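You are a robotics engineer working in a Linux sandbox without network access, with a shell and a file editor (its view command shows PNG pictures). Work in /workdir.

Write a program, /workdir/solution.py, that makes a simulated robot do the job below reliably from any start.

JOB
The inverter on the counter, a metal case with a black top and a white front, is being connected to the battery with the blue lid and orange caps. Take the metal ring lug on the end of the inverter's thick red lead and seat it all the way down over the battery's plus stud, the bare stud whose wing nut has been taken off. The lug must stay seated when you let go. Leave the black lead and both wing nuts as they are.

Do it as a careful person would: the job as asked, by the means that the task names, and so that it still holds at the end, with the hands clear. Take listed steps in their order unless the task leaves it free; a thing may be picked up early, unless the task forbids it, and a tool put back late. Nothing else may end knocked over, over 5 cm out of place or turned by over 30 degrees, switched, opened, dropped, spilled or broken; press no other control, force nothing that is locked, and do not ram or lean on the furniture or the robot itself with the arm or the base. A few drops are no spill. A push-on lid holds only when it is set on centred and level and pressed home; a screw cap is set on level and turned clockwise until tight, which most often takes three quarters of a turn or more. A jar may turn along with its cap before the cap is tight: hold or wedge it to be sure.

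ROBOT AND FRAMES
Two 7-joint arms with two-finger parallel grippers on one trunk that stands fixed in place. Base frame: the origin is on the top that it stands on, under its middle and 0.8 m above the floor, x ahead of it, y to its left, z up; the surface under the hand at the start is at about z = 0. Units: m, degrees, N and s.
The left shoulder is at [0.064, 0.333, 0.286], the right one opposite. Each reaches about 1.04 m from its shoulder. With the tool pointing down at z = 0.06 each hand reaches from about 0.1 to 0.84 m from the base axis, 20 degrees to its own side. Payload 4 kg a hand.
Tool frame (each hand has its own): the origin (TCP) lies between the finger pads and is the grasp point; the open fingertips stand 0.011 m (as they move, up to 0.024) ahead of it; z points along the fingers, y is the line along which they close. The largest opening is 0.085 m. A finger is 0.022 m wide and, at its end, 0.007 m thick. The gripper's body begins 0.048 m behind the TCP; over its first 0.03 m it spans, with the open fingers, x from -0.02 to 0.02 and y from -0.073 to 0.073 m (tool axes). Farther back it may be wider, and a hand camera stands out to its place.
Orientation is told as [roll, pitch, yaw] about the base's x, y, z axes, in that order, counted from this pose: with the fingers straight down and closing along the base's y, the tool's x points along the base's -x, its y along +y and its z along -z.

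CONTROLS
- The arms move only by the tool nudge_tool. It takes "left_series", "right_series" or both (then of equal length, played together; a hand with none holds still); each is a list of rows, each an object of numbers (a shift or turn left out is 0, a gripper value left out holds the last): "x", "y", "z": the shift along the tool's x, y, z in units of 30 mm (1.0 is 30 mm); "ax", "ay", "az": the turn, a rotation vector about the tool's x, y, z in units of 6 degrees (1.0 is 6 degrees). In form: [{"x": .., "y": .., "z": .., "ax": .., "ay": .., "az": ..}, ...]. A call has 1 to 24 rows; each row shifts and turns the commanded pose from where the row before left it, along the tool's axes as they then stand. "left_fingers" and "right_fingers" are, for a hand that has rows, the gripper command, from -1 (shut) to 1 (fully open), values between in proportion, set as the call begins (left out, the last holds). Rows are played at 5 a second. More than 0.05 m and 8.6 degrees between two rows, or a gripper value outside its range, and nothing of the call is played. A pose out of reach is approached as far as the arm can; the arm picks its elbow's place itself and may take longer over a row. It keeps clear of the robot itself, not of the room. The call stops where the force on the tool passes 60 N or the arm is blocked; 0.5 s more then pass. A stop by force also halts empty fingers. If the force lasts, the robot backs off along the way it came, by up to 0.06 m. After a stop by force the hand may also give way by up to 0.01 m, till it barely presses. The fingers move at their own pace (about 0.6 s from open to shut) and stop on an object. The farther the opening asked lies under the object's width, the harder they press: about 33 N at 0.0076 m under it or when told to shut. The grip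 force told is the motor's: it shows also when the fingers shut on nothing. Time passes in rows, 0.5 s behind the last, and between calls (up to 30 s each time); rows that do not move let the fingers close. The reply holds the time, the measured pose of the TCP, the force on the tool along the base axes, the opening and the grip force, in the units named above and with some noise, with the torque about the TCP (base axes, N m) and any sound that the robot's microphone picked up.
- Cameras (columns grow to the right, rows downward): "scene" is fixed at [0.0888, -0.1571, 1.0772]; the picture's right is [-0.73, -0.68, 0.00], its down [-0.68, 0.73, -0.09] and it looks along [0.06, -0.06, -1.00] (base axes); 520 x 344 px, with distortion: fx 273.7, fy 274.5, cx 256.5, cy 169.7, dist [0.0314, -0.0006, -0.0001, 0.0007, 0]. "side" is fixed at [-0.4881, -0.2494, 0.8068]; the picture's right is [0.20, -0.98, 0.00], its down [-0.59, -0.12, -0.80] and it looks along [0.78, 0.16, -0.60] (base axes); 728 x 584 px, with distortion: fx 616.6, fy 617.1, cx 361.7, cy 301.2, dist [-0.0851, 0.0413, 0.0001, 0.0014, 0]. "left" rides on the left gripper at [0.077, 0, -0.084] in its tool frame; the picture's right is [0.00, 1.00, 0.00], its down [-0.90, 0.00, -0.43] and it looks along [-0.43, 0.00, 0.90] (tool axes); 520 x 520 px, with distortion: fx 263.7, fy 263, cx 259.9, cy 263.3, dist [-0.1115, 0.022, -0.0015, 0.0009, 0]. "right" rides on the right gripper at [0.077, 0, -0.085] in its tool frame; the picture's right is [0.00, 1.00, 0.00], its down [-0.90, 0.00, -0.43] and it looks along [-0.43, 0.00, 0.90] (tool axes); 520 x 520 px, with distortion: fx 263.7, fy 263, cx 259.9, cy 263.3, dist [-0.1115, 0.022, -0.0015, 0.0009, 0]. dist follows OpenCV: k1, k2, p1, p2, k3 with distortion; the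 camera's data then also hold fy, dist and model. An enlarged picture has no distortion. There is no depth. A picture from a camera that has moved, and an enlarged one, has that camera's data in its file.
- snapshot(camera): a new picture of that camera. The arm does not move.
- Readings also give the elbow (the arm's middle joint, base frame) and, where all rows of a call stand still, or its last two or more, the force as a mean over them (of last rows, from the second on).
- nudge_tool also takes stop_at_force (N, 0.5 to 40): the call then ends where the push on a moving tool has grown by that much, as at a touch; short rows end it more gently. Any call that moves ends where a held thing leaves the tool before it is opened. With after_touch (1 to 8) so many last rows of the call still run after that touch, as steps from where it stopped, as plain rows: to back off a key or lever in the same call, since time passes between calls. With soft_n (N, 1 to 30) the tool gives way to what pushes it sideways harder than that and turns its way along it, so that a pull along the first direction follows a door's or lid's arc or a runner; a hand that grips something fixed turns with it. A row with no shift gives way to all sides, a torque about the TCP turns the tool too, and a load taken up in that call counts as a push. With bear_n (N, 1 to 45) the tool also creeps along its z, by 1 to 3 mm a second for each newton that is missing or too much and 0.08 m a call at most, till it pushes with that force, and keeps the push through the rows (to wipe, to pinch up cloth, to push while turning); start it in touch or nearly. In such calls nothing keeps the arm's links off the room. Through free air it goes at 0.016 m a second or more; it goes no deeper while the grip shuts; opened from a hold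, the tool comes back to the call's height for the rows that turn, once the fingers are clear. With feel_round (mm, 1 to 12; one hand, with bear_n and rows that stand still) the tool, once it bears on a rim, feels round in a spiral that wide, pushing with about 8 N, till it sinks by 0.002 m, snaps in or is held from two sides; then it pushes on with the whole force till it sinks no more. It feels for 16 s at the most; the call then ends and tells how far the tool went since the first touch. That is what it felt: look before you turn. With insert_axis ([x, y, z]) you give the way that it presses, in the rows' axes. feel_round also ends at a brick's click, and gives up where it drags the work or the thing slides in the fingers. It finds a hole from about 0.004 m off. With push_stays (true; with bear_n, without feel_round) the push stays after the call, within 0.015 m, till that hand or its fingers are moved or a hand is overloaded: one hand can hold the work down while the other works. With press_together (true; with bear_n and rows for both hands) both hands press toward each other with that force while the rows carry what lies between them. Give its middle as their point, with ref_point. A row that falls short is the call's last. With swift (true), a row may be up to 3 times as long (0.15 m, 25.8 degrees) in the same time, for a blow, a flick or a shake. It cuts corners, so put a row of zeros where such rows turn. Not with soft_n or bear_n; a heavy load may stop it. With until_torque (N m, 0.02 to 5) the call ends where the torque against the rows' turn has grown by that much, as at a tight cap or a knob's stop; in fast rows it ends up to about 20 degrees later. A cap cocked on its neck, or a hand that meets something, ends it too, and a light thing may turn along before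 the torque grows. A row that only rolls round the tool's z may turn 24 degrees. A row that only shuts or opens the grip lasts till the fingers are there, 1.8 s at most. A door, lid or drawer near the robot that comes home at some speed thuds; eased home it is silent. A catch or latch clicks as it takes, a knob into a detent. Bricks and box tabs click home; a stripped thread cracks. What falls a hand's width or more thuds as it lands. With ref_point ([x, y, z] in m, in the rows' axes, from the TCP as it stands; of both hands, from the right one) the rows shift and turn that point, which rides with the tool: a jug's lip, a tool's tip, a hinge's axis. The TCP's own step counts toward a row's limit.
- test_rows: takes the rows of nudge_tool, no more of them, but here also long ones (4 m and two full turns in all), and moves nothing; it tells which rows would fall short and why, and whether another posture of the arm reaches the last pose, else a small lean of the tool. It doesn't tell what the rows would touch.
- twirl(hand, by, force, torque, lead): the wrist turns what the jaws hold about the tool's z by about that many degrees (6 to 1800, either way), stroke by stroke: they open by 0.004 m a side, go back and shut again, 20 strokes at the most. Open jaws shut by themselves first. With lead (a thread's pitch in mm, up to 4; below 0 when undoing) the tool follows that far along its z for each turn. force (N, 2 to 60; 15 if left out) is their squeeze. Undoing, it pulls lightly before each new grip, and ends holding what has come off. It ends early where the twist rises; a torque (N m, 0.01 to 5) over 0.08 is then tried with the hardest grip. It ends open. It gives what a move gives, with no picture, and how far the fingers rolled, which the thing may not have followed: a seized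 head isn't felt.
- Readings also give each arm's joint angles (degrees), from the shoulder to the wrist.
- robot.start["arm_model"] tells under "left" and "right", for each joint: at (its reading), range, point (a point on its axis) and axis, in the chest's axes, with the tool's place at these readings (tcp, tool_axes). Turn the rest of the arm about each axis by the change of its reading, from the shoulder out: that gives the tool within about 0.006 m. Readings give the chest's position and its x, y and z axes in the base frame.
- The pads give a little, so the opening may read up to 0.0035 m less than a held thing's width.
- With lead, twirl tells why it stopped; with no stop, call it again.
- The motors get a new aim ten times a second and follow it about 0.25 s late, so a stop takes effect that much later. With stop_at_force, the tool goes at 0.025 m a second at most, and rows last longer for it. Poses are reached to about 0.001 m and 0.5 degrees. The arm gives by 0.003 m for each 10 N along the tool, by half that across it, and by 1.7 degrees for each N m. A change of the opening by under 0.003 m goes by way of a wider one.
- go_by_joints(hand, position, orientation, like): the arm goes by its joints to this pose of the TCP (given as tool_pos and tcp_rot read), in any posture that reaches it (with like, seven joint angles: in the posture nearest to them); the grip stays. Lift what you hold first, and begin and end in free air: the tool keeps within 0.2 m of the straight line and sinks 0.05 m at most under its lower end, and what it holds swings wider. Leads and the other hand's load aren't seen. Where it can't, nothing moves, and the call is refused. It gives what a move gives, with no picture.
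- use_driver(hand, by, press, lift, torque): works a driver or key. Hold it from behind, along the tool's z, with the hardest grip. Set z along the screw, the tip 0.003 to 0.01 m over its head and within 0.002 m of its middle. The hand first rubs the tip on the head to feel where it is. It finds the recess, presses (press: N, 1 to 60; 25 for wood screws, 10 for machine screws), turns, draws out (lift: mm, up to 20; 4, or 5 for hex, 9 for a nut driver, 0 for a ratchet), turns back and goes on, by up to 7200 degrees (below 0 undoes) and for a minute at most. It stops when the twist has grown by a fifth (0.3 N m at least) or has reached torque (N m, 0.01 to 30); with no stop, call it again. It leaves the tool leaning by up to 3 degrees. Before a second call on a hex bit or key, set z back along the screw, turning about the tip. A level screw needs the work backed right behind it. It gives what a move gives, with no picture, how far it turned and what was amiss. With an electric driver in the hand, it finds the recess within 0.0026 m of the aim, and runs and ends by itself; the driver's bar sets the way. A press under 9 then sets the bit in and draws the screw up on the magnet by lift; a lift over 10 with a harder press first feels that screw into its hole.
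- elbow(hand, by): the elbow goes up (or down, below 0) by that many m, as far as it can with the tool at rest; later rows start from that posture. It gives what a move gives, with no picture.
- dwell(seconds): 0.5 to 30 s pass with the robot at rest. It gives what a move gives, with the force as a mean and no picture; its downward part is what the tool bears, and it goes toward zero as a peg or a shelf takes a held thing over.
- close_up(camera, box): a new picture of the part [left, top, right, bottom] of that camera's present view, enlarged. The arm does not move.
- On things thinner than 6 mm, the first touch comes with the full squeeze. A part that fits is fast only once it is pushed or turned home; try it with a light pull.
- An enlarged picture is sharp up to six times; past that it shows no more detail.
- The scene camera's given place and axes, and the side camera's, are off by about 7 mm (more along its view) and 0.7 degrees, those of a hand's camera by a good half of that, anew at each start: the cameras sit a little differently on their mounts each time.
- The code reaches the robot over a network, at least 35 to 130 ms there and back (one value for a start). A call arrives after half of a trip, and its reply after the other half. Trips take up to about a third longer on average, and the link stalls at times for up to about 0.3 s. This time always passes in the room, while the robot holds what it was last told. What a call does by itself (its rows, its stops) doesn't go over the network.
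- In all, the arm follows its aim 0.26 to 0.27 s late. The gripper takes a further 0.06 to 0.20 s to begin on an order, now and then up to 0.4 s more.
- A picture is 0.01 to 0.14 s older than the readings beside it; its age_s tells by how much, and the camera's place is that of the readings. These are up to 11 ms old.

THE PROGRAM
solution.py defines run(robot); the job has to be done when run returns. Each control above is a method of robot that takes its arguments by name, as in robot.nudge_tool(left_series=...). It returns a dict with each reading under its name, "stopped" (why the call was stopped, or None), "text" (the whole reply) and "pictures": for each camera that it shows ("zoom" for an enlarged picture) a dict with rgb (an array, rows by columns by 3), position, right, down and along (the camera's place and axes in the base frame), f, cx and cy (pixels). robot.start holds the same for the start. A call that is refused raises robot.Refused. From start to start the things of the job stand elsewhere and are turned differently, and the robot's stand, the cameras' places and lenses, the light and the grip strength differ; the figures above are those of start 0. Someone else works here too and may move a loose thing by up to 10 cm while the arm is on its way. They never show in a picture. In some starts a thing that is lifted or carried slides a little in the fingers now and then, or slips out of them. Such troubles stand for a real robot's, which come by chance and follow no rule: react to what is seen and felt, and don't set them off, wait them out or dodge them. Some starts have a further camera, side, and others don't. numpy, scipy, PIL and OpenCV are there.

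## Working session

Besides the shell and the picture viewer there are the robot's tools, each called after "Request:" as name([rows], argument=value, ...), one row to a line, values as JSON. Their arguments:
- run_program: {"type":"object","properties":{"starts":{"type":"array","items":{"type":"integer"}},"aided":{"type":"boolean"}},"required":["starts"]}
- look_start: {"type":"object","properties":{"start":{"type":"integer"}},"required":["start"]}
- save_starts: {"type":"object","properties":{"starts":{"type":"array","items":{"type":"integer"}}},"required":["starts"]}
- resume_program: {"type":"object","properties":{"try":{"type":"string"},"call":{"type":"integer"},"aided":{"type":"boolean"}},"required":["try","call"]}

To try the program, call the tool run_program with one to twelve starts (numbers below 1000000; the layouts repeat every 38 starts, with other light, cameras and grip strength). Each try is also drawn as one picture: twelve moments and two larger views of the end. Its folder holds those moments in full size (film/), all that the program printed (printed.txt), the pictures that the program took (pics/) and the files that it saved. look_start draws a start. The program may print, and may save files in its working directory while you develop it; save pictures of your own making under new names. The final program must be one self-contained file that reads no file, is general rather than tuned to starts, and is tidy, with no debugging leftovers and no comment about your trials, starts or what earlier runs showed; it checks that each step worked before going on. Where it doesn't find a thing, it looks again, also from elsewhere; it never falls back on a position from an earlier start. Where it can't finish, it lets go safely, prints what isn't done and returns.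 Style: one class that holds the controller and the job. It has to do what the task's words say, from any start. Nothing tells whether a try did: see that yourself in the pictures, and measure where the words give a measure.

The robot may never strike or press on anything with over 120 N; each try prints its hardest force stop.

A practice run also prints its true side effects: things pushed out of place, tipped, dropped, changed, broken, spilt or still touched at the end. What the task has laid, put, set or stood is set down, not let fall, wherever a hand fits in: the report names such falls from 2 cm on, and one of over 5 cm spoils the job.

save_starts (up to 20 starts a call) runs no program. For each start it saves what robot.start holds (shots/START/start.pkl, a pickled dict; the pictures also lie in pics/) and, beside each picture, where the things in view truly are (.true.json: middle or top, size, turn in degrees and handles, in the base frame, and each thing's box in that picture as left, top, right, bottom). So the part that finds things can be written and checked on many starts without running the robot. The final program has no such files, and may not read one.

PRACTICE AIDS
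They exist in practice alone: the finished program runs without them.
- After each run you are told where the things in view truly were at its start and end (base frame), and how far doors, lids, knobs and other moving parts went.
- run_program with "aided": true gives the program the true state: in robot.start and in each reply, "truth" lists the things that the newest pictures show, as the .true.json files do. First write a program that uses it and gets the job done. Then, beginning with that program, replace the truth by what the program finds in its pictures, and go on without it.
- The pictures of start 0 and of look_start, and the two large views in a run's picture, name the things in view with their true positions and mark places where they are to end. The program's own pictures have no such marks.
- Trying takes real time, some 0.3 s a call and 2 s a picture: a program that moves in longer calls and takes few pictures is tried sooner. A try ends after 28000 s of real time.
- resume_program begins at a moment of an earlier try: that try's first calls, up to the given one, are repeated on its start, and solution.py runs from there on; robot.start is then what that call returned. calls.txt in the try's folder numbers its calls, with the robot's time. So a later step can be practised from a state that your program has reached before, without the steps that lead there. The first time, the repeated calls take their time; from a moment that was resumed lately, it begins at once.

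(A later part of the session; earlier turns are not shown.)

```bash
cd /workdir && sed -n 330,640p dev/main.py
```

```text
        sleeve, left, right, neck, ring, hole, outside = (
            part.mean(1).T for part in np.split(values, np.cumsum([len(p) for p in parts[:-1]]), axis=1))
        scale = np.maximum(sleeve[0], 0.3)
        ridge, end = (sleeve[0] - np.maximum(left[0], right[0])) / scale, (sleeve[0] - neck[0]) / scale
        bare, shine = np.minimum(hole[1], outside[1]) - ring[1], ring[2] - np.maximum(hole[2], outside[2])

        def soft(value, scale):
            return np.tanh(np.maximum(value, 0) / scale)

        return soft(ridge, 0.4) * soft(end - 0.2, 0.5) * soft(sleeve[0] - 0.25, 0.5) * (
            0.25 + 0.35 * soft(bare, 0.1) + 0.4 * soft(shine, 0.4))

    @staticmethod
    def circle(count):
        turn = (np.arange(count) + 0.5) * 2 * np.pi / count
        return np.stack([np.cos(turn), np.sin(turn), 0 * turn], 1)

    def edge_step(self, view, poses, edge, normal, probes):
        """The step in colour across each point of an edge, from 0 to 1."""
        steps = []
        for probe in probes:
            inner, outer = (self.sample(view, view.rgb, self.placed(poses, edge + side * probe * normal))
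                            for side in (-1, 1))
            steps.append(np.linalg.norm(inner - outer, axis=2))
        return np.mean([step / (step + 25) for step in steps], 0)

    def mottle(self, view, poses, points):
        """How unevenly a face is coloured, from 0 to 1."""
        face = self.sample(view, view.rgb, self.placed(poses, points))
        spread = np.linalg.norm(face - face.mean(1, keepdims=True), axis=2)
        return (spread / (spread + 60)).mean(1)

    def ring_outline(self, view, poses, probes, width=1.0):
        """How well the picture's edges follow the ring's, from 0 to 1, over this width of it."""
        circle = self.circle(36)
        outer = circle[(circle[:, 0] > -0.75) & (2 * RING_RADIUS * abs(circle[:, 1]) < width)]
        edge, normal = np.vstack([HOLE_RADIUS * circle, RING_RADIUS * outer]), np.vstack([-circle, outer])
        upper, lower = (self.edge_step(view, poses, edge - [0, 0, z], normal, probes) for z in (0, RING_THICKNESS))
        sight = np.einsum("nij,ni->nj", self.axes(poses), view.place - poses[:, :3])
        wall = self.ramp(RING_THICKNESS * (sight @ normal.T) / abs(sight[:, 2:]), min(probes), 2 * min(probes))
        return (upper + 0.5 * (lower - 0.3) * wall).mean(1) - 0.5 * self.mottle(view, poses, edge - 0.001 * normal)

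    def stud_outline(self, view, places):
        """How well each place shows the stud's round tip on its brass shank, from 0 to 1."""
        poses, circle = np.c_[places, np.tile([STUD_TOP, 0, 0, 0], (len(places), 1))], self.circle(30)
        tip = self.edge_step(view, poses, TIP_RADIUS * circle, circle, (0.00015, 0.0004, 0.0008)).mean(1)
        shank = self.placed(poses, np.vstack([0.003 * circle[::3] - [0, 0, z] for z in (0.005, 0.012)]))
        brass = self.colours(self.sample(view, view.rgb, shank), 1)["brass"].mean(1)
        return (tip - 0.7 * self.mottle(view, poses, 0.75 * TIP_RADIUS * circle)) * self.ramp(brass, -0.1, 0.25)

    # ---------------------------------------------------------------- finding the things

    def locate(self, name, pattern, size, z, known=None):
        """Finds a large thing in the wide views, then measures it from straight above."""
        views = None if known is not None else [
            self.view(self.call("snapshot", camera="scene")["pictures"]["scene"]), *map(self.look, SHOULDER)]
        for spot in ([0.35, -0.15, 0], [0.35, 0.15, 0], [0.3, -0.45, 0], [0.3, 0.3, 0], [0.5, 0, 0]):
            if views:
                known, _ = self.match(views, pattern, size, [0.55, 0, z], (0.45, 0.8), 0.008, range(0, 360, 6))
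            hand = self.hover(np.r_[known[:2], z], SURVEY)
            above = [self.look(hand)]
            known, _ = self.match(above, pattern, size, [*known[:2], z], 0.12, 0.005, range(0, 360, 4))
            known, score = self.match(above, pattern, size, [*known[:2], z], 0.012, 0.0015,
                                      known[2] + np.arange(-5, 5, 0.5))
            self.note(name, known, score)
            if score > 0.45:
                return known
            views = (views or []) + [self.look(self.hover(np.array(spot), SURVEY))]
        raise Setback(f"the {name} was not found")

    def find_battery(self):
        self.battery = self.locate("battery", self.battery_pattern, 0.19, CAP_TOP - 0.008, self.battery)
        self.stud = self.point_on(self.battery, *PLUS, STUD_TOP)

    def spot_stud(self, view, near, half, needed=False):
        """The middle of the stud's tip, or None if no stud shows there."""
        places = np.stack(self.grid(half, 0.0006), -1).reshape(-1, 2) + near[:2]
        place = places[self.stud_outline(view, places).argmax()]
        place, score = self.fit(lambda places: self.stud_outline(view, places), place, 0.001, 20)
        self.note("stud", place, score)
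        if score < 0.35 and needed:
            raise Setback("the plus stud is not where it was")
        return np.r_[place, STUD_TOP] if score > 0.35 else None

    def calibrate(self, hand):
        """Looks at the stud from all round, which tells its place and how the camera sits."""
        self.make_room(hand, [self.stud])
        self.grip(hand, 0.06)
        if hand in self.mount_error:
            self.hover(self.stud, TRAVEL - 0.02, hand)
            self.stud = self.spot_stud(self.look(hand, self.stud, 0.03), self.stud, 0.018, True)
            return
        sightings = []
        for twist, z, back in ((-110, 0.29, 0.02), (-110, 0.38, 0), (0, 0.29, 0.06), (0, 0.29, 0),
                               (110, 0.38, 0), (110, 0.29, 0.02)):
            pose = self.upright(hand, self.stud, z, twist)
            pose[:3] -= back * self.direction(pose[3])
            if self.strain(hand, pose[None])[0] < 1:
                self.travel(hand, pose)
                view = self.look(hand, self.stud, 0.03)
                tip = self.spot_stud(view, self.stud, 0.018)
                if tip is not None:
                    sightings.append((view.place, view.axes, (tip - view.place) @ view.axes))
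        if len(sightings) < 4:
            raise Setback("the plus stud was not seen from enough sides")

        def misfit(unknown):
            turn, misses = Rotation.from_rotvec(unknown[3:6], degrees=True), []
            for place, axes, ray in sightings:
                origin, way = place + axes @ unknown[:3], axes @ turn.apply(ray)
                misses += list((origin + way * (STUD_TOP - origin[2]) / way[2])[:2] - unknown[6:])
            return np.r_[np.array(misses) / 0.00015, unknown[:3] / 0.003, unknown[3:6] / 0.3]

        best = least_squares(misfit, np.r_[np.zeros(6), self.stud[:2]], x_scale=[0.003] * 3 + [0.3] * 3 + [0.003] * 2)
        self.note("mount", best.x, best.fun)
        if abs(best.fun[:-6]).max() > 6:
            raise Setback("the views of the plus stud disagree")
        self.mount_error[hand], self.stud = best.x[:6], np.r_[best.x[6:], STUD_TOP]

    def lug_candidates(self, view, z):
        """Poses at this height that look like the lug, the likeliest first."""
        x, y = self.grid(0.25, 0.002)
        plane = np.stack([x, y, 0 * x], -1) + [*view.place[:2], z + SLEEVE[2]]
        red = self.sample(view, view.rgb[..., 0] - view.rgb[..., 1], plane)
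        ridge = cv2.morphologyEx(red, cv2.MORPH_TOPHAT, cv2.getStructuringElement(cv2.MORPH_ELLIPSE, (11, 11)))
        ridge *= self.in_sight(view, plane) & (self.lead_needed(plane) < LEAD_LENGTH + 0.06)
        sleeves = plane.reshape(-1, 3)[np.argsort(-ridge, axis=None)[:1500]]
        poses = [np.c_[sleeves - self.axes([0, 0, 0, heading, 0, 0]) @ SLEEVE, np.tile([heading, 0, 0], (len(sleeves), 1))]
                 for heading in range(0, 360, 10)]
        scores = np.concatenate([self.lug_likeness(view, batch) for batch in poses])
        poses, found = np.vstack(poses), []
        while scores.max() > 0.15 and len(found) < 3:
            found.append((poses[scores.argmax()], scores.max()))
            scores[np.linalg.norm(poses[:, :3] - found[-1][0][:3], axis=1) < 0.025] = 0
        return found

    def fit_lug(self, views, start, spread):
        def score(poses):
            return np.mean([self.lug_likeness(view, poses) + self.ring_outline(view, poses, [0.0007])
                            for view in views], 0) / 2 - 0.02 * ((poses[:, 4:] / 15) ** 2).sum(1)

        return self.fit(score, start, spread)

    def find_lug(self):
        """Searches the counter beside the inverter, then farther off and on top of the things."""
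        side = np.sign((self.battery[:2] - self.inverter[:2]) @ self.direction(self.inverter[2] + 90)[:2])
        spots = [self.point_on(self.inverter, u, side * v) for u, v in (
            (-0.16, 0.24), (0.02, 0.25), (-0.18, 0.12), (-0.14, 0.36), (0.16, 0.28))]
        spots += [self.point_on(self.battery, 0, 0), self.point_on(self.inverter, 0, side * 0.08)]
        tried = []
        for spot in spots:
            hand = self.hover(spot, TRAVEL + 0.03)
            self.grip(hand, 0.085)
            wide = self.look(hand)
            found = [(pose, score) for z in (0.003, INVERTER_TOP + 0.003, LID_TOP + 0.008)
                     for pose, score in self.lug_candidates(wide, z) if abs(self.floor(pose[:3]) - z) < 0.03]
            self.note("candidates", found, 0)
            for pose, _ in sorted(found, key=lambda f: -f[1])[:2]:
                if all(np.linalg.norm(pose[:3] - other[:3]) > 0.02 for other in tried):
                    lug, score = self.inspect(pose)
                    self.note("lug", lug, score)
                    if score > 0.42:
                        return lug
                    tried.append(pose)
        raise Setback("the red lug was not found")

    def inspect(self, guess, hand=None):
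        """Measures a likely lug in two enlarged pictures taken side by side."""
        middle = guess[:3] + self.axes(guess) @ SLEEVE / 2
        hand = self.hover(middle, max(TRAVEL, guess[2] + 0.14), hand)
        above, views = self.pose(hand), []
        for side in (-1, 1):
            self.move(hand, above + np.r_[side * 0.035 * self.direction(above[3] + 90), 0, 0, 0])
            views.append(self.look(hand, middle, 0.07))
        lug, _ = self.fit(lambda poses: np.mean([self.lug_likeness(view, poses) for view in views], 0),
                          guess + [0, 0, 0.008, 0, 0, 0], [0.015, 0.015, 0.016, 25, 1, 1])
        return self.fit_lug(views, lug, [0.003, 0.003, 0.008, 10, 25, 25])

    # ---------------------------------------------------------------- planning

    def obstacles(self):
        """Upright blocks with rounded corners: place and heading, half sizes, rounding and top."""
        def block(thing, u, v, *rest):
            return (np.r_[self.point_on(thing, u, v)[:2], thing[2]], *rest)

        return [block(self.inverter, -0.004, 0, (0.14, 0.157), 0, INVERTER_TOP + 0.003),
                block(self.inverter, 0.165, -0.08, (0.03, 0.04), 0, 0.115),
                block(self.battery, 0, 0, (0.136, 0.086), 0, LID_TOP),
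                block(self.battery, 0.04, 0, (0.055, 0.042), 0.0165, CAP_TOP),
                block(self.battery, *MINUS, (0, 0), 0.02, 0.24),
                (np.zeros(3), (0, 0), 0.06, 0.11), (np.zeros(3), (0, 0), 0.02, 1)] + [
                    (shoulder * [1, 1, 0], (0, 0), 0.048, 0.34) for shoulder in SHOULDER.values()]

    def floor(self, place):
        """The height of what a thing at this place lies on."""
        return max([top for top, gap in self.gaps(place) if gap < 0.003], default=0)

    def gaps(self, points):
        for thing, half, rounding, top in self.obstacles():
            local = (points - self.point_on(thing, 0, 0)) @ self.axes([0, 0, 0, thing[2], 0, 0])
            yield top, np.linalg.norm(np.maximum(abs(local[..., :2]) - half, 0), axis=-1) - rounding

    def clearance(self, poses):
        """How far the hand keeps from the room at each pose; its fingertips may rest on a top."""
        balls = self.placed(poses, HAND_BALLS[:, :3] @ FINGERS_DOWN)
        lift = np.where(HAND_BALLS[:, 2] > 0, 0.02, 0)
        gaps = [np.hypot(np.maximum(gap, 0), np.maximum(balls[..., 2] + lift - top, 0))
                for top, gap in self.gaps(balls)]
        return (np.min(gaps, 0) - HAND_BALLS[:, 3]).min(1)

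    def strain(self, hand, poses):
        """How near each pose is to the ends of the arm's and the wrist's range; 1 is at an end."""
        wrist = self.wrist(poses)
        stretch, twist = np.linalg.norm(wrist - SHOULDER[hand], axis=1), poses[:, 3] - self.azimuth(hand, wrist)
        return np.max([0 * twist, (0.3 - stretch) / 0.05, (stretch - 0.68) / 0.05, (abs(twist) - 130) / 68], 0)

    def lead_needed(self, places):
        return np.linalg.norm(places - self.point_on(self.inverter, *LEAD_EXIT), axis=-1)

    def relative(self, pose, lug):
        """The lug's pose as seen from a hand's."""
        return self.as_pose((lug[:3] - pose[:3]) @ self.axes(pose), self.axes(pose).T @ self.axes(lug), 0)

    def holding_pose(self, lug, hold, near):
        """The hand's pose that puts the held lug at the pose `lug`; `hold` is the lug in the hand."""
        axes = self.axes(lug) @ self.axes(hold).T
        return self.as_pose(lug[:3] - axes @ hold[:3], axes, near)

    def route(self, grasp, hold, heading, turn):
        """Poses from the grasp up, over to where the lead is slack, and on to just short of the stud."""
        exit_point = self.point_on(self.inverter, *LEAD_EXIT)
        way = (self.stud - exit_point) * [1, 1, 0]
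        short = self.holding_pose(np.r_[self.stud + [0, 0, 0.012] - 0.05 * self.direction(heading + turn),
                                        heading + turn, 0, 0], hold, grasp[3] + turn)
        slack = short + [0, 0, 0.016, 0, 0, 0]
        slack[:3] -= way * max(0, 1 - 0.33 / np.linalg.norm(way))
        free, top = grasp + [0, 0, 0.03, 0, 0, 0], np.r_[grasp[:2], slack[2], grasp[3:]]
        for _ in range(8):
            if self.lead_needed(top[:3] - [0, 0, 0.02]) > LEAD_LENGTH - 0.075:
                top[:2] += 0.1 * (slack - top)[:2]
        return np.array([grasp, free, top, slack, short])

    def grasps(self, lug, hands):
        """Ways to pick the lug up and bring it to the stud, the easiest first."""
        sleeve = lug[:3] + self.axes(lug) @ SLEEVE
        exit_point = self.point_on(self.inverter, *LEAD_EXIT)
        run = self.bearing(self.stud - exit_point)
        wound = self.wrap(lug[3] - self.bearing(sleeve - exit_point)) + self.wrap(self.bearing(sleeve - exit_point) - run)
        spare = LEAD_LENGTH - self.lead_needed(self.stud - [0, 0, 0.015])
        bends = [bend for bend in (0, -15, 15, -30, 30, -45, 45, -60, 60) if abs(bend) < 16 + 750 * max(spare, 0)]
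        natural = np.clip(wound / 4, min(bends) / 2, max(bends) / 2)
        shapes = []
        for flip, skew, pitch, roll in itertools.product(
                (0, 180), (0, -15, 15, -30, 30, -45, 45), (0, -10, 10, -20, 20, -30, 30), (0, -6, 6, -12, 12)):
            grasp = np.r_[0, 0, 0, lug[3] + skew + flip, pitch, roll]
            tips = self.axes(grasp)
            sink = FINGERTIP - (SLEEVE_RADIUS - 0.011 * abs(tips[2, 0]) - 0.012 * abs(tips[2, 1])) / tips[2, 2]
            middle = np.array([np.clip(0.00025 * pitch, -0.006, 0.006), 0, 0])
            middle[2] = -sink - middle[0] * tips[2, 0] / tips[2, 2]
            grasp[:3] = sleeve - tips @ middle
            cost = (skew / 25) ** 2 + (pitch / 17) ** 2 + (roll / 5) ** 2 + flip / 180 * (2 + max(pitch, 0) / 6)
            shapes.append((cost, grasp, lug[3] + skew, skew))
        room = self.clearance(np.array([shape[1] for shape in shapes]))
        plans = []
        for (cost, grasp, heading, skew), gap in sorted(zip(shapes, room), key=lambda s: s[0][0]):
            if gap < 0.004 or (len(plans) > 30 and cost > sorted(plan.cost for plan in plans)[30]):
                continue
            held = np.r_[sleeve, heading, 0, 0]
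            held[:3] -= self.axes(held) @ SLEEVE
            hold = self.relative(grasp, held)
            for hand, way in itertools.product(hands, (0, -360)):
                start = grasp.copy()
                centred = self.azimuth(hand, self.wrist(grasp))
                start[3] = centred + (grasp[3] - centred) % 360 + way
                if self.strain(hand, start[None])[0] > 1:
                    continue
                options = []
                for bend, loop in itertools.product(bends, (0, -360, 360)):
                    turn = bend + loop - wound - skew
                    if abs(turn) < 270:
                        route = self.route(start, hold, heading, turn)
                        poses = np.vstack([np.linspace(a, b, 6) for a, b in zip(route, route[1:])])
                        strain = self.strain(hand, poses).max()
                        if strain < 1:
                            options.append((cost + ((bend - natural) / 40) ** 2 + abs(loop) / 150 + strain ** 2, turn, poses))
                if options:
                    total, turn, poses = min(options, key=lambda option: option[0])
                    gap = self.clearance(poses).min()
                    if gap > 0.004:
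                        plans.append(SimpleNamespace(cost=total + 4 * self.ramp(gap, 0.022, 0.004) ** 2, hand=hand, gap=gap,
                                                     grasp=start, hold=hold, heading=heading, turn=turn, skew=skew))
        return sorted(plans, key=lambda plan: plan.cost)

    def can_follow(self, hand, poses):
        """Asks the robot whether the hand could pass through these poses."""
        poses, rows = [self.pose(hand), *poses], []
        for start, goal in zip(poses, poses[1:]):
            parts = np.linspace(start, goal, int(abs(goal - start)[3] / 60) + 2)
            for a, b in zip(parts, parts[1:]):
                back = self.tool_axes(a).T
                turn = Rotation.from_matrix(back @ self.tool_axes(b)).as_rotvec(degrees=True) / 6
                rows.append(dict(zip(("x", "y", "z", "ax", "ay", "az"), [*(back @ (b - a)[:3] / 0.03).tolist(), *turn.tolist()])))
        reply = self.call("test_rows", **{hand + "_series": rows})
        if reply.get(hand + " hand would fall short"): self.note("test", reply["text"], 0)
        return not reply.get(hand + " hand would fall short")

    # ---------------------------------------------------------------- the job

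    def plan_grasp(self, lug):
        """Chooses a hand, measures the lug with that hand's camera and picks a grasp that the arm can follow."""
        for hand in dict.fromkeys(plan.hand for plan in self.grasps(lug, SHOULDER)):
```

```bash
cd /workdir && sed -n 640,920p dev/main.py
```

```text
        for hand in dict.fromkeys(plan.hand for plan in self.grasps(lug, SHOULDER)):
            self.calibrate(hand)
            lug, score = self.inspect(lug, hand)
            self.note("lug", lug, score)
            if score < 0.4:
                raise Setback("the lug is no longer where it was")
            self.make_room(hand, [lug, self.stud, (lug[:3] + self.stud) / 2])
            for plan in self.grasps(lug, [hand])[:20]:
                route = self.route(plan.grasp, plan.hold, plan.heading, plan.turn)
                if self.can_follow(hand, [route[2], route[1], *route]):
                    self.note("plan", vars(plan), 0)
                    return plan, lug
        raise Setback("there is no room to grasp the lug")

    def pick_up(self, plan, lug):
        """Grasps the lug by its sleeve, moving up towards the ring where the lead is in the way."""
        hand = plan.hand
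        self.travel(hand, self.route(plan.grasp, plan.hold, plan.heading, plan.turn)[2])
        self.grip(hand, 0.022 + 0.025 * np.tan(np.radians(abs(plan.skew))))
        self.move(hand, plan.grasp + [0, 0, 0.06, 0, 0, 0], stop_at_force=12)
        view = self.look(hand, lug[:3] + self.axes(lug) @ SLEEVE / 2, 0.045)
        seen, _ = self.fit(lambda poses: self.lug_likeness(view, poses), lug, [0.012, 0.012, 0.0002, 15, 1, 1])
        seen, score = self.fit_lug([view], seen, [0.003, 0.003, 0.0005, 8, 8, 15])
        self.note("close lug", seen, score)
        if score < 0.35:
            raise Setback("the lug is no longer where it was")
        sleeve = seen[:3] + self.axes(seen) @ SLEEVE
        plan.grasp[:2] += (sleeve - lug[:3] - self.axes(lug) @ SLEEVE)[:2]
        for ahead in (0, 0.006, 0.011):
            grasp = plan.grasp + np.r_[ahead * self.direction(seen[3]), 0, 0, 0]
            self.move(hand, grasp + [0, 0, 0.05, 0, 0, 0], within=0.001)
            self.sink(hand, grasp + [0, 0, 0.008, 0, 0, 0], 3, 0.014)
            if self.pose(hand)[2] < grasp[2] + 0.011 and self.feel(hand, grasp - [0, 0, 0.007, 0, 0, 0], 4):
                self.play(hand, self.rows(self.pose(hand), self.shifted(hand, [0, 0, 0.0005]), 1))
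            self.note("landed", [ahead, self.pose(hand) - grasp], 0)
            if self.pose(hand)[2] < grasp[2] + 0.005:
                break
        else:
            raise Setback("the fingers do not get down beside the lug's sleeve")
        self.grip(hand, 0)
        self.note("grasped", [self.pose(hand), self.state[hand + "_finger_gap"], self.state[hand + "_finger_force"]], 0)
        if not self.holding(hand):
            raise Setback("the fingers did not close on the lug's sleeve")
        plan.grasp = self.pose(hand)
        self.trail = [plan.grasp]
        across = self.axes(plan.grasp)[:, 1]
        held = np.r_[sleeve - across * ((sleeve - plan.grasp[:3]) @ across), plan.heading, seen[4], 0]
        held[:3] -= self.axes(held) @ SLEEVE
        plan.hold = self.relative(plan.grasp, held)

    def carry(self, plan):
        for pose in self.route(plan.grasp, plan.hold, plan.heading, plan.turn)[1:]:
            self.move(plan.hand, pose, step=0.005, stop_at_force=14)
            self.trail.append(pose)
            self.note("carry", [self.pose(plan.hand), self.state[plan.hand + "_ft_force"]], 0)
            if not self.holding(plan.hand):
                raise Setback("the lug slipped out of the fingers")

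    def held_lug(self, hand, hold, top=None):
        """Measures how the lug has slid and turned in the hand; `top` is the ring's height where touch told it."""
        pose = self.pose(hand)
        guess = self.as_pose(pose[:3] + self.axes(pose) @ hold[:3], self.axes(pose) @ self.axes(hold), 0)
        view = self.look(hand, guess[:3], 0.03)
        width = 0.012 if hold[0] < 0 else 1

        def moved(changes):
            poses = guess + changes
            poses[:, :3] = guess[:3] + self.axes(guess) @ SLEEVE + np.einsum(
                "nij,nj->ni", self.axes(poses), changes[:, :3] - SLEEVE)
            return poses

        def score(changes, probes):
            poses = moved(changes)
            doubt = np.log1p((changes / [0.004, 0.002, 0.002, 4, 12, 12]) ** 2).sum(1)
            if top is not None:
                doubt = doubt / 3 + ((poses[:, 2] - top) / 0.0004) ** 2
            return self.ring_outline(view, poses, probes, width) - 0.015 * doubt

        for spread in ([0.005, 0.002, 0.003, 1, 10, 20], [0.012, 0.003, 0.006, 1, 40, 45]):
            change, _ = self.fit(lambda changes: score(changes, (0.0006, 0.0015)), np.zeros(6), spread)
            change, best = self.fit(lambda changes: score(changes, (0.00015, 0.0004)), change,
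                                    [0.003, 0.002, 0.003, 1, 6, 10])
            self.note("held", moved(change[None])[0], np.r_[best, change[:3] * 1000, change[3:]])
            if best > 0.42:
                return self.relative(pose, moved(change[None])[0])
        raise Setback("the ring is not seen in the hand")

    def hooked(self, hand, heading):
        """Tells by a light pull to the side whether the stud is in the ring."""
        pose = self.pose(hand)
        met = self.feel(hand, self.shifted(hand, 0.006 * self.direction(heading + 90)), 4, 0.001)
        self.note("hooked", [met, self.pose(hand) - pose], 0)
        self.play(hand, self.rows(self.pose(hand), pose, 0.002))
        return met

    def thread(self, plan):
        """Lowers the ring over the stud, pushes it down on the post and lets go."""
        hand, heading = plan.hand, plan.heading + plan.turn

        def ring_at(height, aside=0):
            place = np.r_[self.stud[:2], height + RING_THICKNESS] + aside
            return self.holding_pose(np.r_[place, heading, 0, 0], plan.hold, self.pose(hand)[3])

        plan.hold = self.held_lug(hand, plan.hold)
        self.move(hand, ring_at(STUD_TOP + 0.012, -0.05 * self.direction(heading)), step=0.005, stop_at_force=14)
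        stud = self.spot_stud(self.look(hand, self.stud, 0.025), self.stud, 0.012, True)
        if np.linalg.norm(stud - self.stud) > 0.0015:
            self.stud = stud
        self.trail.append(ring_at(STUD_TOP + 0.012))
        self.move(hand, self.trail[-1], step=0.005, within=0.0015, stop_at_force=14)
        self.note("over", [self.pose(hand) - self.trail[-1], self.state[hand + "_ft_force"]], 0)
        plan.hold = self.held_lug(hand, plan.hold)
        for aside in [0, 0, 0] + [0.0012 * self.direction(heading + angle) for angle in (0, 180, 90, 270)]:
            self.move(hand, ring_at(STUD_TOP + 0.008, aside), step=0.004, within=0.0015)
            met = self.sink(hand, ring_at(STUD_TOP - 0.011, aside), 3.5)
            depth = ring_at(STUD_TOP)[2] - self.pose(hand)[2]
            self.note("down", [met, self.pose(hand) - ring_at(STUD_TOP, aside), self.state[hand + "_ft_force"]], 0)
            if depth > 0.005 and self.hooked(hand, heading):
                break
            if met and depth < 0.005:
                plan.hold = self.held_lug(hand, plan.hold, STUD_TOP + RING_THICKNESS)
            self.move(hand, self.shifted(hand, [0, 0, max(depth, 0) + 0.006]), step=0.004)
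            if not (met and depth < 0.005):
                plan.hold = self.held_lug(hand, plan.hold)
        else:
            raise Setback("the ring did not go over the stud")
        self.sink(hand, ring_at(POST_TOP - 0.005, aside), 8, 0.003)
        self.note("seated", [self.pose(hand) - ring_at(POST_TOP), self.state[hand + "_ft_force"], self.snapped], 0)
        self.threaded = True
        self.grip(hand, 0.016)
        self.grip(hand, 0.035)
        self.play(hand, self.rows(self.pose(hand), self.shifted(hand, [0, 0, 0.04]), 0.004))

    def lug_on_stud(self, hand):
        """The pose of a lug whose ring is on the stud, seen from two sides, or None."""
        self.grip(hand, 0.06)
        views = []
        for twist in (-45, 45):
            self.travel(hand, self.upright(hand, self.stud, TRAVEL - 0.01, twist))
            views.append(self.look(hand, self.stud - [0, 0, 0.012], 0.055))
        middle = np.r_[self.stud[:2], POST_TOP + 0.009, 0, 0, 0]
        lug, _ = self.fit(lambda poses: np.mean([self.lug_likeness(view, poses) for view in views], 0),
                          middle, [0.001, 0.001, 0.007, 180, 30, 1])
        lug, score = self.fit_lug(views, np.r_[middle[:3], lug[3], 0, 0], [0.002, 0.002, 0.008, 12, 35, 35])
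        self.note("on stud", lug, score)
        return lug if score > 0.34 else None

    def press_home(self, hand, heading):
        """Presses the ring down with a fingertip on either side of the stud; tells whether it lay under them."""
        above = self.upright(hand, self.stud, STUD_TOP + FINGERTIP + 0.015, 0)
        above[3] += (heading - above[3] + 90) % 180 - 90
        self.travel(hand, above)
        self.grip(hand, 0.0115)
        self.sink(hand, above - [0, 0, 0.021, 0, 0, 0], 8, 0.004)
        self.feel(hand, np.r_[above[:2], POST_TOP + FINGERTIP - 0.004, above[3:]], 20, 0.001)
        height = self.pose(hand)[2] - FINGERTIP - POST_TOP
        self.note("pressed", [height, self.pose(hand) - above, self.state[hand + "_ft_force"], self.snapped], 0)
        self.play(hand, self.rows(self.pose(hand), self.shifted(hand, [0, 0, 0.001]), 0.001))
        self.grip(hand, 0.028)
        self.play(hand, self.rows(self.pose(hand), above, 0.006))
        return height > RING_THICKNESS / 2

    def seat(self, hand):
        """Presses the ring home, on its high side, till it stays flat on the post with the hand away."""
        misses = 0
        for turn in (0, 0, 45, -45, 90, None):
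            lug = self.lug_on_stud(hand)
            if misses > (lug is not None):
                self.threaded = False
                raise Setback("the ring came off the stud")
            normal = np.array([1, 0, 0]) if lug is None else self.axes(lug)[:, 2]
            flat = lug is not None and lug[2] + RING_RADIUS * np.hypot(*normal[:2]) < POST_TOP + 0.0065
            if self.snapped and flat:
                return
            if turn is not None:
                misses = 0 if self.press_home(hand, self.bearing(normal) + 90 + turn) else misses + 1
        raise Setback("the ring does not stay down on the post")

    def slide(self, slant):
        """The battery's poses under a push at the stud's corner, slanted from its length by this angle."""
        path = [self.battery]
        lever = -CORNER[1] * np.cos(np.radians(slant)) - CORNER[0] * np.sin(np.radians(slant))
        while self.lead_lacking(path[-1]) > 0:
            pose = path[-1] + 0.001 * np.r_[self.direction(path[-1][2] - slant)[:2], np.degrees(lever / 0.0125)]
            moved = pose - self.battery_home
            if np.linalg.norm(moved[:2]) > MAX_SHIFT or abs(self.wrap(moved[2])) > MAX_TURN \
                    or self.lead_lacking(pose) > self.lead_lacking(path[-1]):
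                break
            path.append(pose)
        return path

    def lead_lacking(self, battery):
        return self.lead_needed(self.point_on(battery, *PLUS, POST_TOP)) - LEAD_LENGTH

    def bring_battery_closer(self):
        """Where the lead is too short for the stud, eases the battery a little towards the inverter."""
        for _ in range(5):
            slant = min((0, 10, 20, 30), key=lambda slant: max(self.lead_lacking(self.slide(slant)[-1]), 0.008) + slant / 5000)
            path = self.slide(slant)
            self.note("lacking", [self.lead_lacking(self.battery), self.lead_lacking(path[-1]), slant, len(path), self.battery - self.battery_home], 0)
            if len(path) < 5:
                return
            path = path[:max(12, int(0.65 * len(path)))]
            starts = [(hand, self.upright(hand, self.point_on(self.battery, CORNER[0] - 0.03, CORNER[1]), LID_TOP + 0.002, 0))
                      for hand in SHOULDER]
            for _, pose in starts:
                pose[3] += (self.battery[2] - pose[3] + 90) % 180 - 90
            hand, start = min(starts, key=lambda start: self.strain(start[0], start[1][None])[0])
            self.make_room(hand, [start, self.battery])
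            self.travel(hand, start + [0, 0, 0.08, 0, 0, 0])
            self.grip(hand, 0)
            self.move(hand, start, stop_at_force=8)
            if not self.feel(hand, self.shifted(hand, 0.035 * self.direction(self.battery[2])), 4):
                raise Setback("the battery is no longer where it was")
            touch = self.pose(hand)
            way = self.point_on(path[-1], *CORNER) - self.point_on(path[0], *CORNER)
            for _ in range(12):
                left = way - (self.pose(hand) - touch)[:3]
                self.note("  push", [left, self.state[hand + "_ft_force"]], 0)
                if left @ way < 0.002 * np.linalg.norm(way) or np.linalg.norm(self.state[hand + "_ft_force"]) > 45:
                    break
                goal = self.shifted(hand, left * min(1, 0.02 / np.linalg.norm(left)))
                if self.play(hand, self.rows(self.pose(hand), goal, 0.002)):
                    break
            self.play(hand, self.rows(self.pose(hand), self.shifted(hand, -0.03 * self.direction(path[-1][2])), 0.01))
            self.find_battery()

    def note(self, *what):
        pass

    def let_go(self):
        """Sets a held lug down where it was picked up, and raises the hands out of the work."""
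        for hand in SHOULDER:
            if self.trail and self.holding(hand):
                for pose in self.trail[:0:-1]:
                    self.play(hand, self.rows(self.pose(hand), pose, 0.012))
                self.feel(hand, self.trail[0], 5)
            if self.state[hand + "_finger_force"] > 5:
                self.grip(hand, max(0.022, self.state[hand + "_finger_gap"] + 0.008))
            if self.pose(hand)[2] < TRAVEL - 0.02:
                self.play(hand, self.rows(self.pose(hand), np.r_[self.pose(hand)[:2], TRAVEL, self.pose(hand)[3:]], 0.02))
        self.trail = []

    def attempt(self):
        if not self.threaded:
            self.find_battery()
            if self.inverter is None:
                self.battery_home = self.battery
                self.inverter = self.locate("inverter", self.inverter_pattern, 0.26, INVERTER_TOP)
            self.bring_battery_closer()
            plan, lug = self.plan_grasp(self.find_lug())
            self.hand = plan.hand
            self.pick_up(plan, lug)
            self.carry(plan)
            self.thread(plan)
        self.seat(self.hand)

    def run(self):
        for _ in range(3):
            try:
                self.attempt()
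                print("Done: the red lug is seated on the plus stud.")
                return
            except (Setback, self.robot.Refused) as setback:
                reason = setback
                self.note("SETBACK", str(setback), 0)
                self.let_go()
        print(f"Not done: the red lug is not seated on the plus stud, as {reason}.")


def run(robot):
    LugJob(robot).run()
```

```bash
cd /workdir && ls -lt dev/*.py | head; ls -t runs | head -20; cat dev/wrap.py; echo ------; cat dev/res.py; for i in 4 5 6 7 8; do echo "----- exp$i"; cat dev/exp$i.py; done
```

```text
-rw-r--r-- 1 agent agent  1352 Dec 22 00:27 dev/exp5.py
-rw-r--r-- 1 agent agent  1877 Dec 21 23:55 dev/exp4.py
-rw-r--r-- 1 agent agent  1384 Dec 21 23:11 dev/exp3.py
-rw-r--r-- 1 agent agent  1643 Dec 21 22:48 dev/exp2.py
-rw-r--r-- 1 agent agent  1311 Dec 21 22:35 dev/exp1.py
-rw-r--r-- 1 agent agent  1994 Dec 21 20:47 dev/an.py
-rw-r--r-- 1 agent agent 50500 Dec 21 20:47 dev/main.py
-rw-r--r-- 1 agent agent  3021 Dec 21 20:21 dev/wrap.py
-rw-r--r-- 1 agent agent   681 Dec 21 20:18 dev/tab.py
-rw-r--r-- 1 agent agent  1282 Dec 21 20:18 dev/off.py
038_start30
037_start0
037_start2
037_start5
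036_start10
036_start13
036_start68
036_start67
036_start7
035_start29
034_start30
033_start30
032_start29
031_start29
030_start30
029_start30
028_start30
027_start30
026_start30
025_start30


# ---- development wrapper
import traceback, time, pickle
np.set_printoptions(precision=4, suppress=True, linewidth=220)
class Spy:
    def __init__(s, robot):
        s._r = robot; s.start = robot.start; s.Refused = robot.Refused; s.truth = {}; s.n = 0; s.take(robot.start)
    def take(s, o):
        t = o.get('truth')
        if t:
            for x in (t['things'] if isinstance(t, dict) else t): s.truth[x['name']] = x
    def __getattr__(s, k):
        f = getattr(s._r, k)
        def g(**a):
            o = f(**a); s.n += 1; s.take(o)
            for x in o['text'].split('\n'):
                if x.startswith('heard'): print(f'[{s.n}]', x, file=Dev.log)
            if o.get('stopped') and 'as was asked' not in o['stopped']: print(f'[{s.n}] stopped', o['stopped'][:150], file=Dev.log)
            return o
        return g
class Dev(LugJob):
    log = None
    def note(s, name, what, score):
        t = s.robot.truth; extra = ''
        l, b = t.get("shut inverter's red lug"), t.get('blue test battery')
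        if name == 'battery' and b: extra = f"err {(what[:2]-b['centre'][:2])*1000} {s.wrap(what[2]-b['yaw']):.1f}"
        if name == 'stud' and b: extra = f"err {(what[:2]-s.point_on([*b['centre'][:2],b['yaw']],*PLUS)[:2])*1000}"
        if name == 'plan': what = f"{what['hand']} cost {what['cost']:.1f} gap {what['gap']:.3f} grasp {what['grasp']} flip {what['hold'][0] < 0} skew {what['skew']} turn {what['turn']:.0f}"
        if name in ('lug', 'close lug', 'held', 'on stud') and l:
            c = what[:3] + s.axes(what) @ [-0.0185, 0, 0.0022]
            extra = f"err {np.round((c-l['centre'])*1000,1)} {s.wrap(what[3]-l['yaw']):.1f} tilt {l['tilt']}"
        if name == 'candidates': what = ' '.join(f"{p[:4]}{sc:.2f}" for p, sc in what)
        if name == 'test': what = what.replace('\n', ' ')[:400]
        if isinstance(what, list): what = ' '.join(str(np.round(w, 4) if isinstance(w, (np.ndarray, float)) else w)[:90] for w in what)
        print(f"[{s.robot.n} {s.state['clock']}] {name}: {what} | {np.round(score, 2)} {extra}", file=s.log, flush=True)
    def look(s, hand, target=None, radius=None):
        v = super().look(hand, target, radius)
        import inspect as I
        d = dict(vars(v)); d['rgb'] = np.uint8(d['rgb'])
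        s.views.append(dict(n=s.robot.n, who=I.stack()[1].function, hand=hand, view=d, target=target, pose=s.pose(hand), truth=dict(s.robot.truth),
                            inverter=s.inverter, battery=s.battery, stud=s.stud, joints=s.state[hand+'_joint angles']))
        return v
def run(robot):
    Dev.log = open('log.txt', 'w')
    job = Dev(Spy(robot)); job.views = []
    try:
        job.run()
        l = job.robot.truth.get("shut inverter's red lug")
        job.note('END', f"snapped {job.snapped} {l and (l['centre'], l['yaw'], l['tilt'])}", 0)
    except Exception:
        traceback.print_exc(file=Dev.log); print(traceback.format_exc()[-200:])
    finally:
        pickle.dump(job.views, open('views.pkl', 'wb')); Dev.log.close()
------


def resume(robot, start, heading, hand):
    spy = Spy(robot); first = pickle.load(open(f'/workdir/shots/{start}/start.pkl', 'rb'))
    spy.start = first
    job = Dev(spy); job.views = []; job.state = robot.start; job.heading[hand] = heading
    Dev.log = open('log.txt', 'w')
    return job
def tell(job, hand, what):
    job.robot.snapshot(camera=hand)
    l = job.robot.truth.get("shut inverter's red lug")
    heard = [x for x in job.state['text'].split('\n') if 'heard' in x or 'snap' in x]
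    print(what, job.pose(hand), job.state[hand + '_ft_force'], job.state[hand + '_finger_gap'], job.state['stopped'], heard, l and (l['centre'], l['yaw'], l['tilt']))
----- exp4

class Stop(BaseException): pass
class Exp(Dev):
    def pulls(s,hand,first):
        out=[]
        for f,n in first:
            s.play(hand,[{}]*n,bear_n=f); out.append((s.snapped,s.state[hand+'_mean force'][2]))
        for f in (1,2,4,7):
            if not s.snapped: break
            s.play(hand,[{}]*6,bear_n=f,insert_axis=[0,0,-1]); out.append((s.snapped,s.state[hand+'_mean force'][2]))
        print(' '.join(f"{'S' if a else '_'}{b:.1f}" for a,b in out))
    def note(s, name, what, score):
        super().note(name, what, score)
        hand=s.hand
        if name=='over':
            T=[];F=[]
            for _ in range(12):
                r=s.robot.dwell(seconds=0.5); T.append(r[hand+'_ft_torque']); F.append(r[hand+'_mean force'])
            p=s.pose(hand); F=np.mean(F,0); l=s.robot.truth.get("shut inverter's red lug")
            print(hand,'lead',(F@s.axes([0,0,0,l['yaw'],0,0])).round(2),((np.median(T,0)+np.cross(p[:3]-s.stud-[0,0,0.015],F))@s.axes([0,0,0,l['yaw'],0,0])).round(3),'sd',np.std(T,0).round(3),l['yaw'])
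        if name=='seated':
            s.pulls(hand,((11,12),(5,8),(2,8),(1,6)))
            if s.snapped: raise Stop
            s.play(hand,[{}]*10,bear_n=4)
    def seat(s,hand):
        super().seat(hand)
        l=s.robot.truth.get("shut inverter's red lug"); print('pressed and held',l['yaw'])
        p=np.r_[s.stud[:2],0,0,0,0]; p[:3]-=0.034*s.direction(l['yaw']); p[2]=0.2395
        p[3]=s.pose(hand)[3]; p[3]+=(l['yaw']-p[3]+90)%180-90
        s.move(hand,p+[0,0,0.05,0,0,0]); s.grip(hand,0.025); s.move(hand,p,step=0.01,within=0.0007); s.grip(hand,0.012); s.grip(hand,0)
        print('regrasped',s.snapped,s.state[hand+'_ft_force'])
        s.pulls(hand,((1,6),))
def run(robot):
    Dev.log = open('log.txt', 'w')
    job = Exp(Spy(robot)); job.views = []
    try: job.run()
    except Stop: pass
    Dev.log.close()
----- exp5

def run(robot):
    hand=HAND; job=resume(robot,START,HEAD,hand)
    p0=job.pose(hand); ring=np.array(RING); A0=job.axes([0,0,0,HEAD,0,0])
    def show(tag):
        r=job.state
        F=np.array(r.get(hand+'_mean force') or r[hand+'_ft_force']); T=r[hand+'_ft_torque']+np.cross(job.pose(hand)[:3]-ring,F)
        d=job.pose(hand)-p0; d[:3]=d[:3]@A0*1000
        print(tag,'S' if job.snapped else '_',d.round(1),(F@A0).round(1),(T@A0).round(2),flush=True)
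    def about(shift,rv,n=1,**o):
        p=job.pose(hand); A=job.tool_axes(p)
        s=A.T@A0@np.array(shift)/0.03/n; r=A.T@A0@np.array(rv)/6/n
        job.play(hand,[dict(zip(('x','y','z','ax','ay','az'),[*s.tolist(),*r.tolist()]))]*n+[{}]*3,ref_point=(A.T@(ring-p[:3])).tolist(),**o)
    def test():
        for f,n in ((5,8),(2,8),(1,6)):
            job.play(hand,[{}]*n,bear_n=f)
        for f in (1,2,4):
            if not job.snapped: break
            job.play(hand,[{}]*6,bear_n=f,insert_axis=[0,0,-1])
        show('   => test'); return job.snapped
    def press(f=11):
        about([0,0,min(0,p0[2]-0.005-job.pose(hand)[2])],[0,0,0],4)
        job.play(hand,[{}]*15,bear_n=f); show('press')
    for name,shift,rv in TREAT:
        press()
        about(shift,rv,4,bear_n=11); show(name)
        if test(): break
        about(-np.array(shift),-np.array(rv),4)
    Dev.log.close()
----- exp6
def run(robot):
    b=B(robot)
    show=b.show; b.show=lambda h:None
    h='right'
    b.move(h,[0.35,-0.17,0.275],down(75),step=0.02)
    b.move(h,[0.355,-0.20,0.255],down(75),step=0.02)
    d=np.array([-0.08,-1,0])
    for i in range(30):
        b.move(h,b.cmd[h][0]+0.005*d,step=0.0025)
        o=robot.dwell(seconds=0.6); b.last=o
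        print(o[h+'_tool_pos'],o[h+'_ft_force'],o[h+'_finger_gap'])
        if i%3==2:
            print(thing(robot.snapshot(camera=h),'red lug'))
        if o[h+'_finger_gap']<0.005 or np.linalg.norm(o[h+'_ft_force'])>40: break
    zoom(robot,'side',[0.4,-0.15,0.1],200)
----- exp7
def run(robot):
    b=B(robot)
    b.show=lambda h:None
    bt=thing(robot.start,'test battery'); c=np.array(bt['centre']); yw=bt['yaw']
    ex=hd(yw); ey=hd(yw+90)
    b.move('left',[0.3,0.3,0.47],down(0))
    h='right'
    p=c-0.16*ex-0.065*ey
    b.move(h,[p[0],p[1],0.35],down(yw))
    b.grip(h,-1)
    b.move(h,[p[0],p[1],0.205],down(yw),stop_at_force=8)
    b.move(h,b.cmd[h][0]+0.03*ex,stop_at_force=5)
    for i in range(16):
        b.move(h,b.cmd[h][0]+0.003*ex,step=0.0015)
        st=b.last['stopped']
        o=robot.dwell(seconds=0.5); b.last=o
        print(o[h+'_tool_pos'],o[h+'_tcp_rot'],o[h+'_ft_force'],o[h+'_ft_torque'],st)
        if st: break
    b.move(h,b.cmd[h][0]-0.02*ex)
    b.move(h,b.cmd[h][0]+[0,0,0.15])
    print(thing(robot.snapshot(camera=h),'test battery'))
    print([t['name'] for t in robot.snapshot(camera='side')['truth']['things']] if isinstance(robot.start['truth'],dict) else [t['name'] for t in robot.snapshot(camera='side')['truth']])
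----- exp8
def run(robot):
    b=B(robot)
    b.show=lambda h:None
    bt=thing(robot.start,'test battery'); c=np.array(bt['centre']); yw=bt['yaw']
    ex=hd(yw); ey=hd(yw+90)
    b.move('left',[0.3,0.3,0.47],down(0))
    h='right'
    p=c-0.16*ex-0.065*ey
    b.move(h,[p[0],p[1],0.35],down(yw))
    b.grip(h,-1)
    b.move(h,[p[0],p[1],0.205],down(yw),stop_at_force=8)
    b.move(h,b.cmd[h][0]+0.03*ex,stop_at_force=5)
    for i in range(9):
        a=yw+2.5*i
        b.move(h,b.cmd[h][0]+0.01*hd(a-38),down(a),step=0.0025)
        st=b.last['stopped']
        o=robot.dwell(seconds=0.5); b.last=o
        t=thing(robot.snapshot(camera='side'),'test battery')
        print(o[h+'_tool_pos'],o[h+'_ft_force'],t['centre'],t['yaw'],st)
        if st: break
    b.move(h,b.cmd[h][0]-0.02*ex)
    b.move(h,b.cmd[h][0]+[0,0,0.15])
    h='left'
    b.move(h,[0.42,0.38,0.3],down(90))
    b.grip(h,-1)
    b.move(h,[0.42,0.38,0.145],stop_at_force=8)
    b.move(h,[0.42,0.30,0.145],stop_at_force=5)
    for i in range(7):
        b.move(h,b.cmd[h][0]+[0,-0.003,0],step=0.0015)
        st=b.last['stopped']
        o=robot.dwell(seconds=0.5); b.last=o
        print(o[h+'_tool_pos'],o[h+'_ft_force'],st)
        if st or np.linalg.norm(o[h+'_ft_force'])>45: break
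    b.move(h,b.cmd[h][0]+[0,0.04,0])
    b.move(h,b.cmd[h][0]+[0,0,0.15])
```

```bash
cd /workdir && for d in runs/036_* runs/037_* runs/038_*; do echo "== $d"; cat $d/printed.txt | cut -c1-260 | head -40; done
```

```text
== runs/036_start10
right lead [-1.13 -0.09 -1.43] [-0.058 -0.066  0.093] sd [0.02  0.019 0.024] -23.0
Not done: the red lug is not seated on the plus stud, as the lug slipped out of the fingers.
== runs/036_start13
left lead [-0.45 -0.2  -0.65] [ 0.027 -0.052 -0.045] sd [0.024 0.017 0.025] -158.0
-10.3 -5.7 -2.5 -1.7
-9.3 -5.8 -2.4 -1.7
== runs/036_start67
left lead [-0.69 -0.08 -1.03] [ 0.034 -0.109 -0.023] sd [0.019 0.019 0.028] -144.0
S10.4 S4.9 S1.6 S-0.1 S-2.2 S-3.2 S-4.0 S-5.2 S-7.2 S-9.2 S-11.8
== runs/036_start68
right lead [ 0.04  0.27 -0.27] [ 0.034 -0.017 -0.054] sd [0.047 0.022 0.022] -174.0
S10.3 S5.1 S2.2 S0.4 -0.3
S9.6 S5.0 S2.3 S1.0 --0.1
== runs/036_start7
left lead [-1.48 -0.42 -2.09] [-0.022 -0.229  0.065] sd [0.023 0.021 0.021] -144.0
S8.3 S3.6 S0.5 S-1.0 S-3.0 S-3.9 S-5.1 S-5.9 S-8.4 S-10.0 S-13.0
== runs/037_start0
right lead [-0.4   0.23 -0.66] [ 0.036 -0.003 -0.074] sd [0.128 0.077 0.075] -165.0
S9.6 S5.6 _2.4 S1.9 _0.0
left lead [-0.3   0.23 -0.71] [ 0.061 -0.014 -0.082] sd [0.027 0.025 0.023] -165.0
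S9.0 S3.4 S-0.2 S-1.0 _-1.6
Not done: the red lug is not seated on the plus stud, as the right hand was stopped: stopped in row 18 (right hand): the force on the tool changed by as much as was asked; the commanded pose now lies on the row's line, as far along as the tool got.
== runs/037_start2
left lead [ 0.13 -0.06  0.26] [-0.073  0.055  0.102] sd [0.016 0.026 0.02 ] -114.0
S11.8 S6.1 S2.9 S1.7 _-0.1
pressed and held -52.0
regrasped True [-0.4, -0.4, 0.3]
S1.3 S-0.6 S-2.5 S-4.1 S-7.1
Done: the red lug is seated on the plus stud.
== runs/037_start5
right lead [-0.68 -0.57 -1.16] [ 0.073 -0.051 -0.04 ] sd [0.012 0.018 0.014] -174.0
S10.0 S5.1 S1.2 S0.2 _-0.5
pressed and held 176.0
regrasped True [0.5, -0.2, 0.5]
S1.0 S-1.4 S-1.8 S-4.2 S-6.7
Done: the red lug is seated on the plus stud.
== runs/038_start30
press S [-0.8 -0.1 -7.  -0.1 -0.1  0. ] [-0.1  2.9 10.2] [ 0.05  0.03 -0.04]
yaw+ S [-0.7 -0.3 -7.   3.8  0.3  0.2] [-1.2  9.6 10.1] [-0.06  0.23 -1.3 ]
   => test _ [-0.2 -3.4 -6.1  5.9  0.3  0. ] [-1.   0.7  1.1] [-0.01  0.01 -0.05]
press S [-1.2 -0.2 -7.1  0.1  0.2  0.1] [-0.3  2.9 10.3] [ 0.    0.08 -0.02]
yaw- S [-1.   0.  -7.2 -4.   0.4 -0.2] [-1.9 -2.6 10.3] [0.12 0.25 1.04]
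   => test _ [-0.3  3.1 -4.8 -6.1  0.3 -0.1] [-0.5  0.2  0.2] [ 0.01  0.02 -0.06]
press S [-1.   0.1 -8.4  0.  -0.3  0.1] [-0.7  2.8  9.6] [ 0.01  0.02 -0.12]
x+ S [-1.   0.1 -8.4  0.  -0.1  0.1] [-5.4  3.6 10.6] [-0.02 -0.13 -0.14]
   => test _ [ 0.4 -0.2 -8.3  0.1  0.3  0.2] [-3.9  1.9  1.2] [ 0.06  0.02 -0.03]
press S [-1.2 -0.1 -8.7  0.1  0.  -0.1] [-0.3  2.8 10.4] [ 0.13  0.26 -0.13]
x- S [-1.2  0.  -8.8  0.1 -0.3 -0.1] [ 3.8  2.  10.4] [ 0.13  0.48 -0.09]
   => test _ [-1.8 -0.1 -7.3  0.1 -0.1 -0.2] [2.5 0.6 2.1] [ 0.08 -0.05  0.02]
press S [-1.   0.  -8.5 -0.  -0.1 -0.1] [0.4 2.4 9.9] [ 0.05  0.06 -0.06]
y+ S [-0.9 -0.  -8.5 -0.   0.  -0.2] [ 1.3 -0.7 10.7] [ 0.08  0.11 -0.03]
   => test _ [-0.2  1.  -8.5  0.   0.2 -0.2] [-0.1 -0.7  0.3] [ 0.06  0.   -0.05]
press S [-0.7 -0.1 -8.7  0.   0.1 -0.1] [ 0.6  2.6 10.4] [ 0.05  0.05 -0.08]
y- S [-0.7 -0.2 -8.8  0.   0.1  0.2] [ 0.7  7.7 11.2] [ 0.01  0.16 -0.29]
   => test _ [-0.5 -1.2 -7.1  0.1  0.2  0. ] [-1.1  4.5 -0.2] [ 0.02 -0.02 -0.11]
press S [-0.6 -0.2 -8.8  0.1 -0.1  0. ] [ 1.1  3.2 10.2] [ 0.08  0.35 -0.1 ]
r+ S [-0.7 -0.6 -8.8  0.   0.1  2.3] [ 0.8  5.1 11.3] [-0.37  0.3  -0.13]
   => test _ [-0.5 -1.4 -5.6 -0.2  0.   2.8] [-0.2  1.6 -0. ] [ 0.    0.03 -0.1 ]
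press S [-1.1  0.1 -9.2 -0.2  0.   0.1] [ 0.6  4.1 10.1] [ 0.02  0.49 -0.22]
r- S [-0.9  0.7 -9.1 -0.1  0.2 -2.3] [ 0.3  3.1 10.6] [ 0.39  0.21 -0.13]
   => test _ [-0.   0.5 -5.8  0.   0.2 -3.1] [-0.2  1.   0. ] [ 0.03  0.02 -0.08]
press S [-0.8 -0.  -9.  -0.1 -0.1  0.1] [ 1.   4.2 10. ] [ 0.01  0.24 -0.16]
p+ S [-0.3  0.1 -9.5 -0.1  2.1  0. ] [ 0.1  4.7 11.2] [ 0.06 -0.09 -0.14]
   => test _ [ 0.3 -0.4 -6.1 -0.2  3.  -0.1] [-0.5  0.9  0.1] [-0.02 -0.04 -0.02]
press S [ -0.8   0.1 -10.3  -0.1   0.5  -0.1] [0.2 2.7 9.5] [ 0.04  0.29 -0.11]
p- S [ -1.7  -0.  -10.7  -0.2  -2.    0. ] [ 1.7  3.1 11.2] [ 0.04  0.77 -0.08]
   => test _ [-1.3 -0.2 -9.7 -0.2 -2.8 -0.2] [-0.8  1.   1.7] [ 0.02  0.03 -0.07]
```

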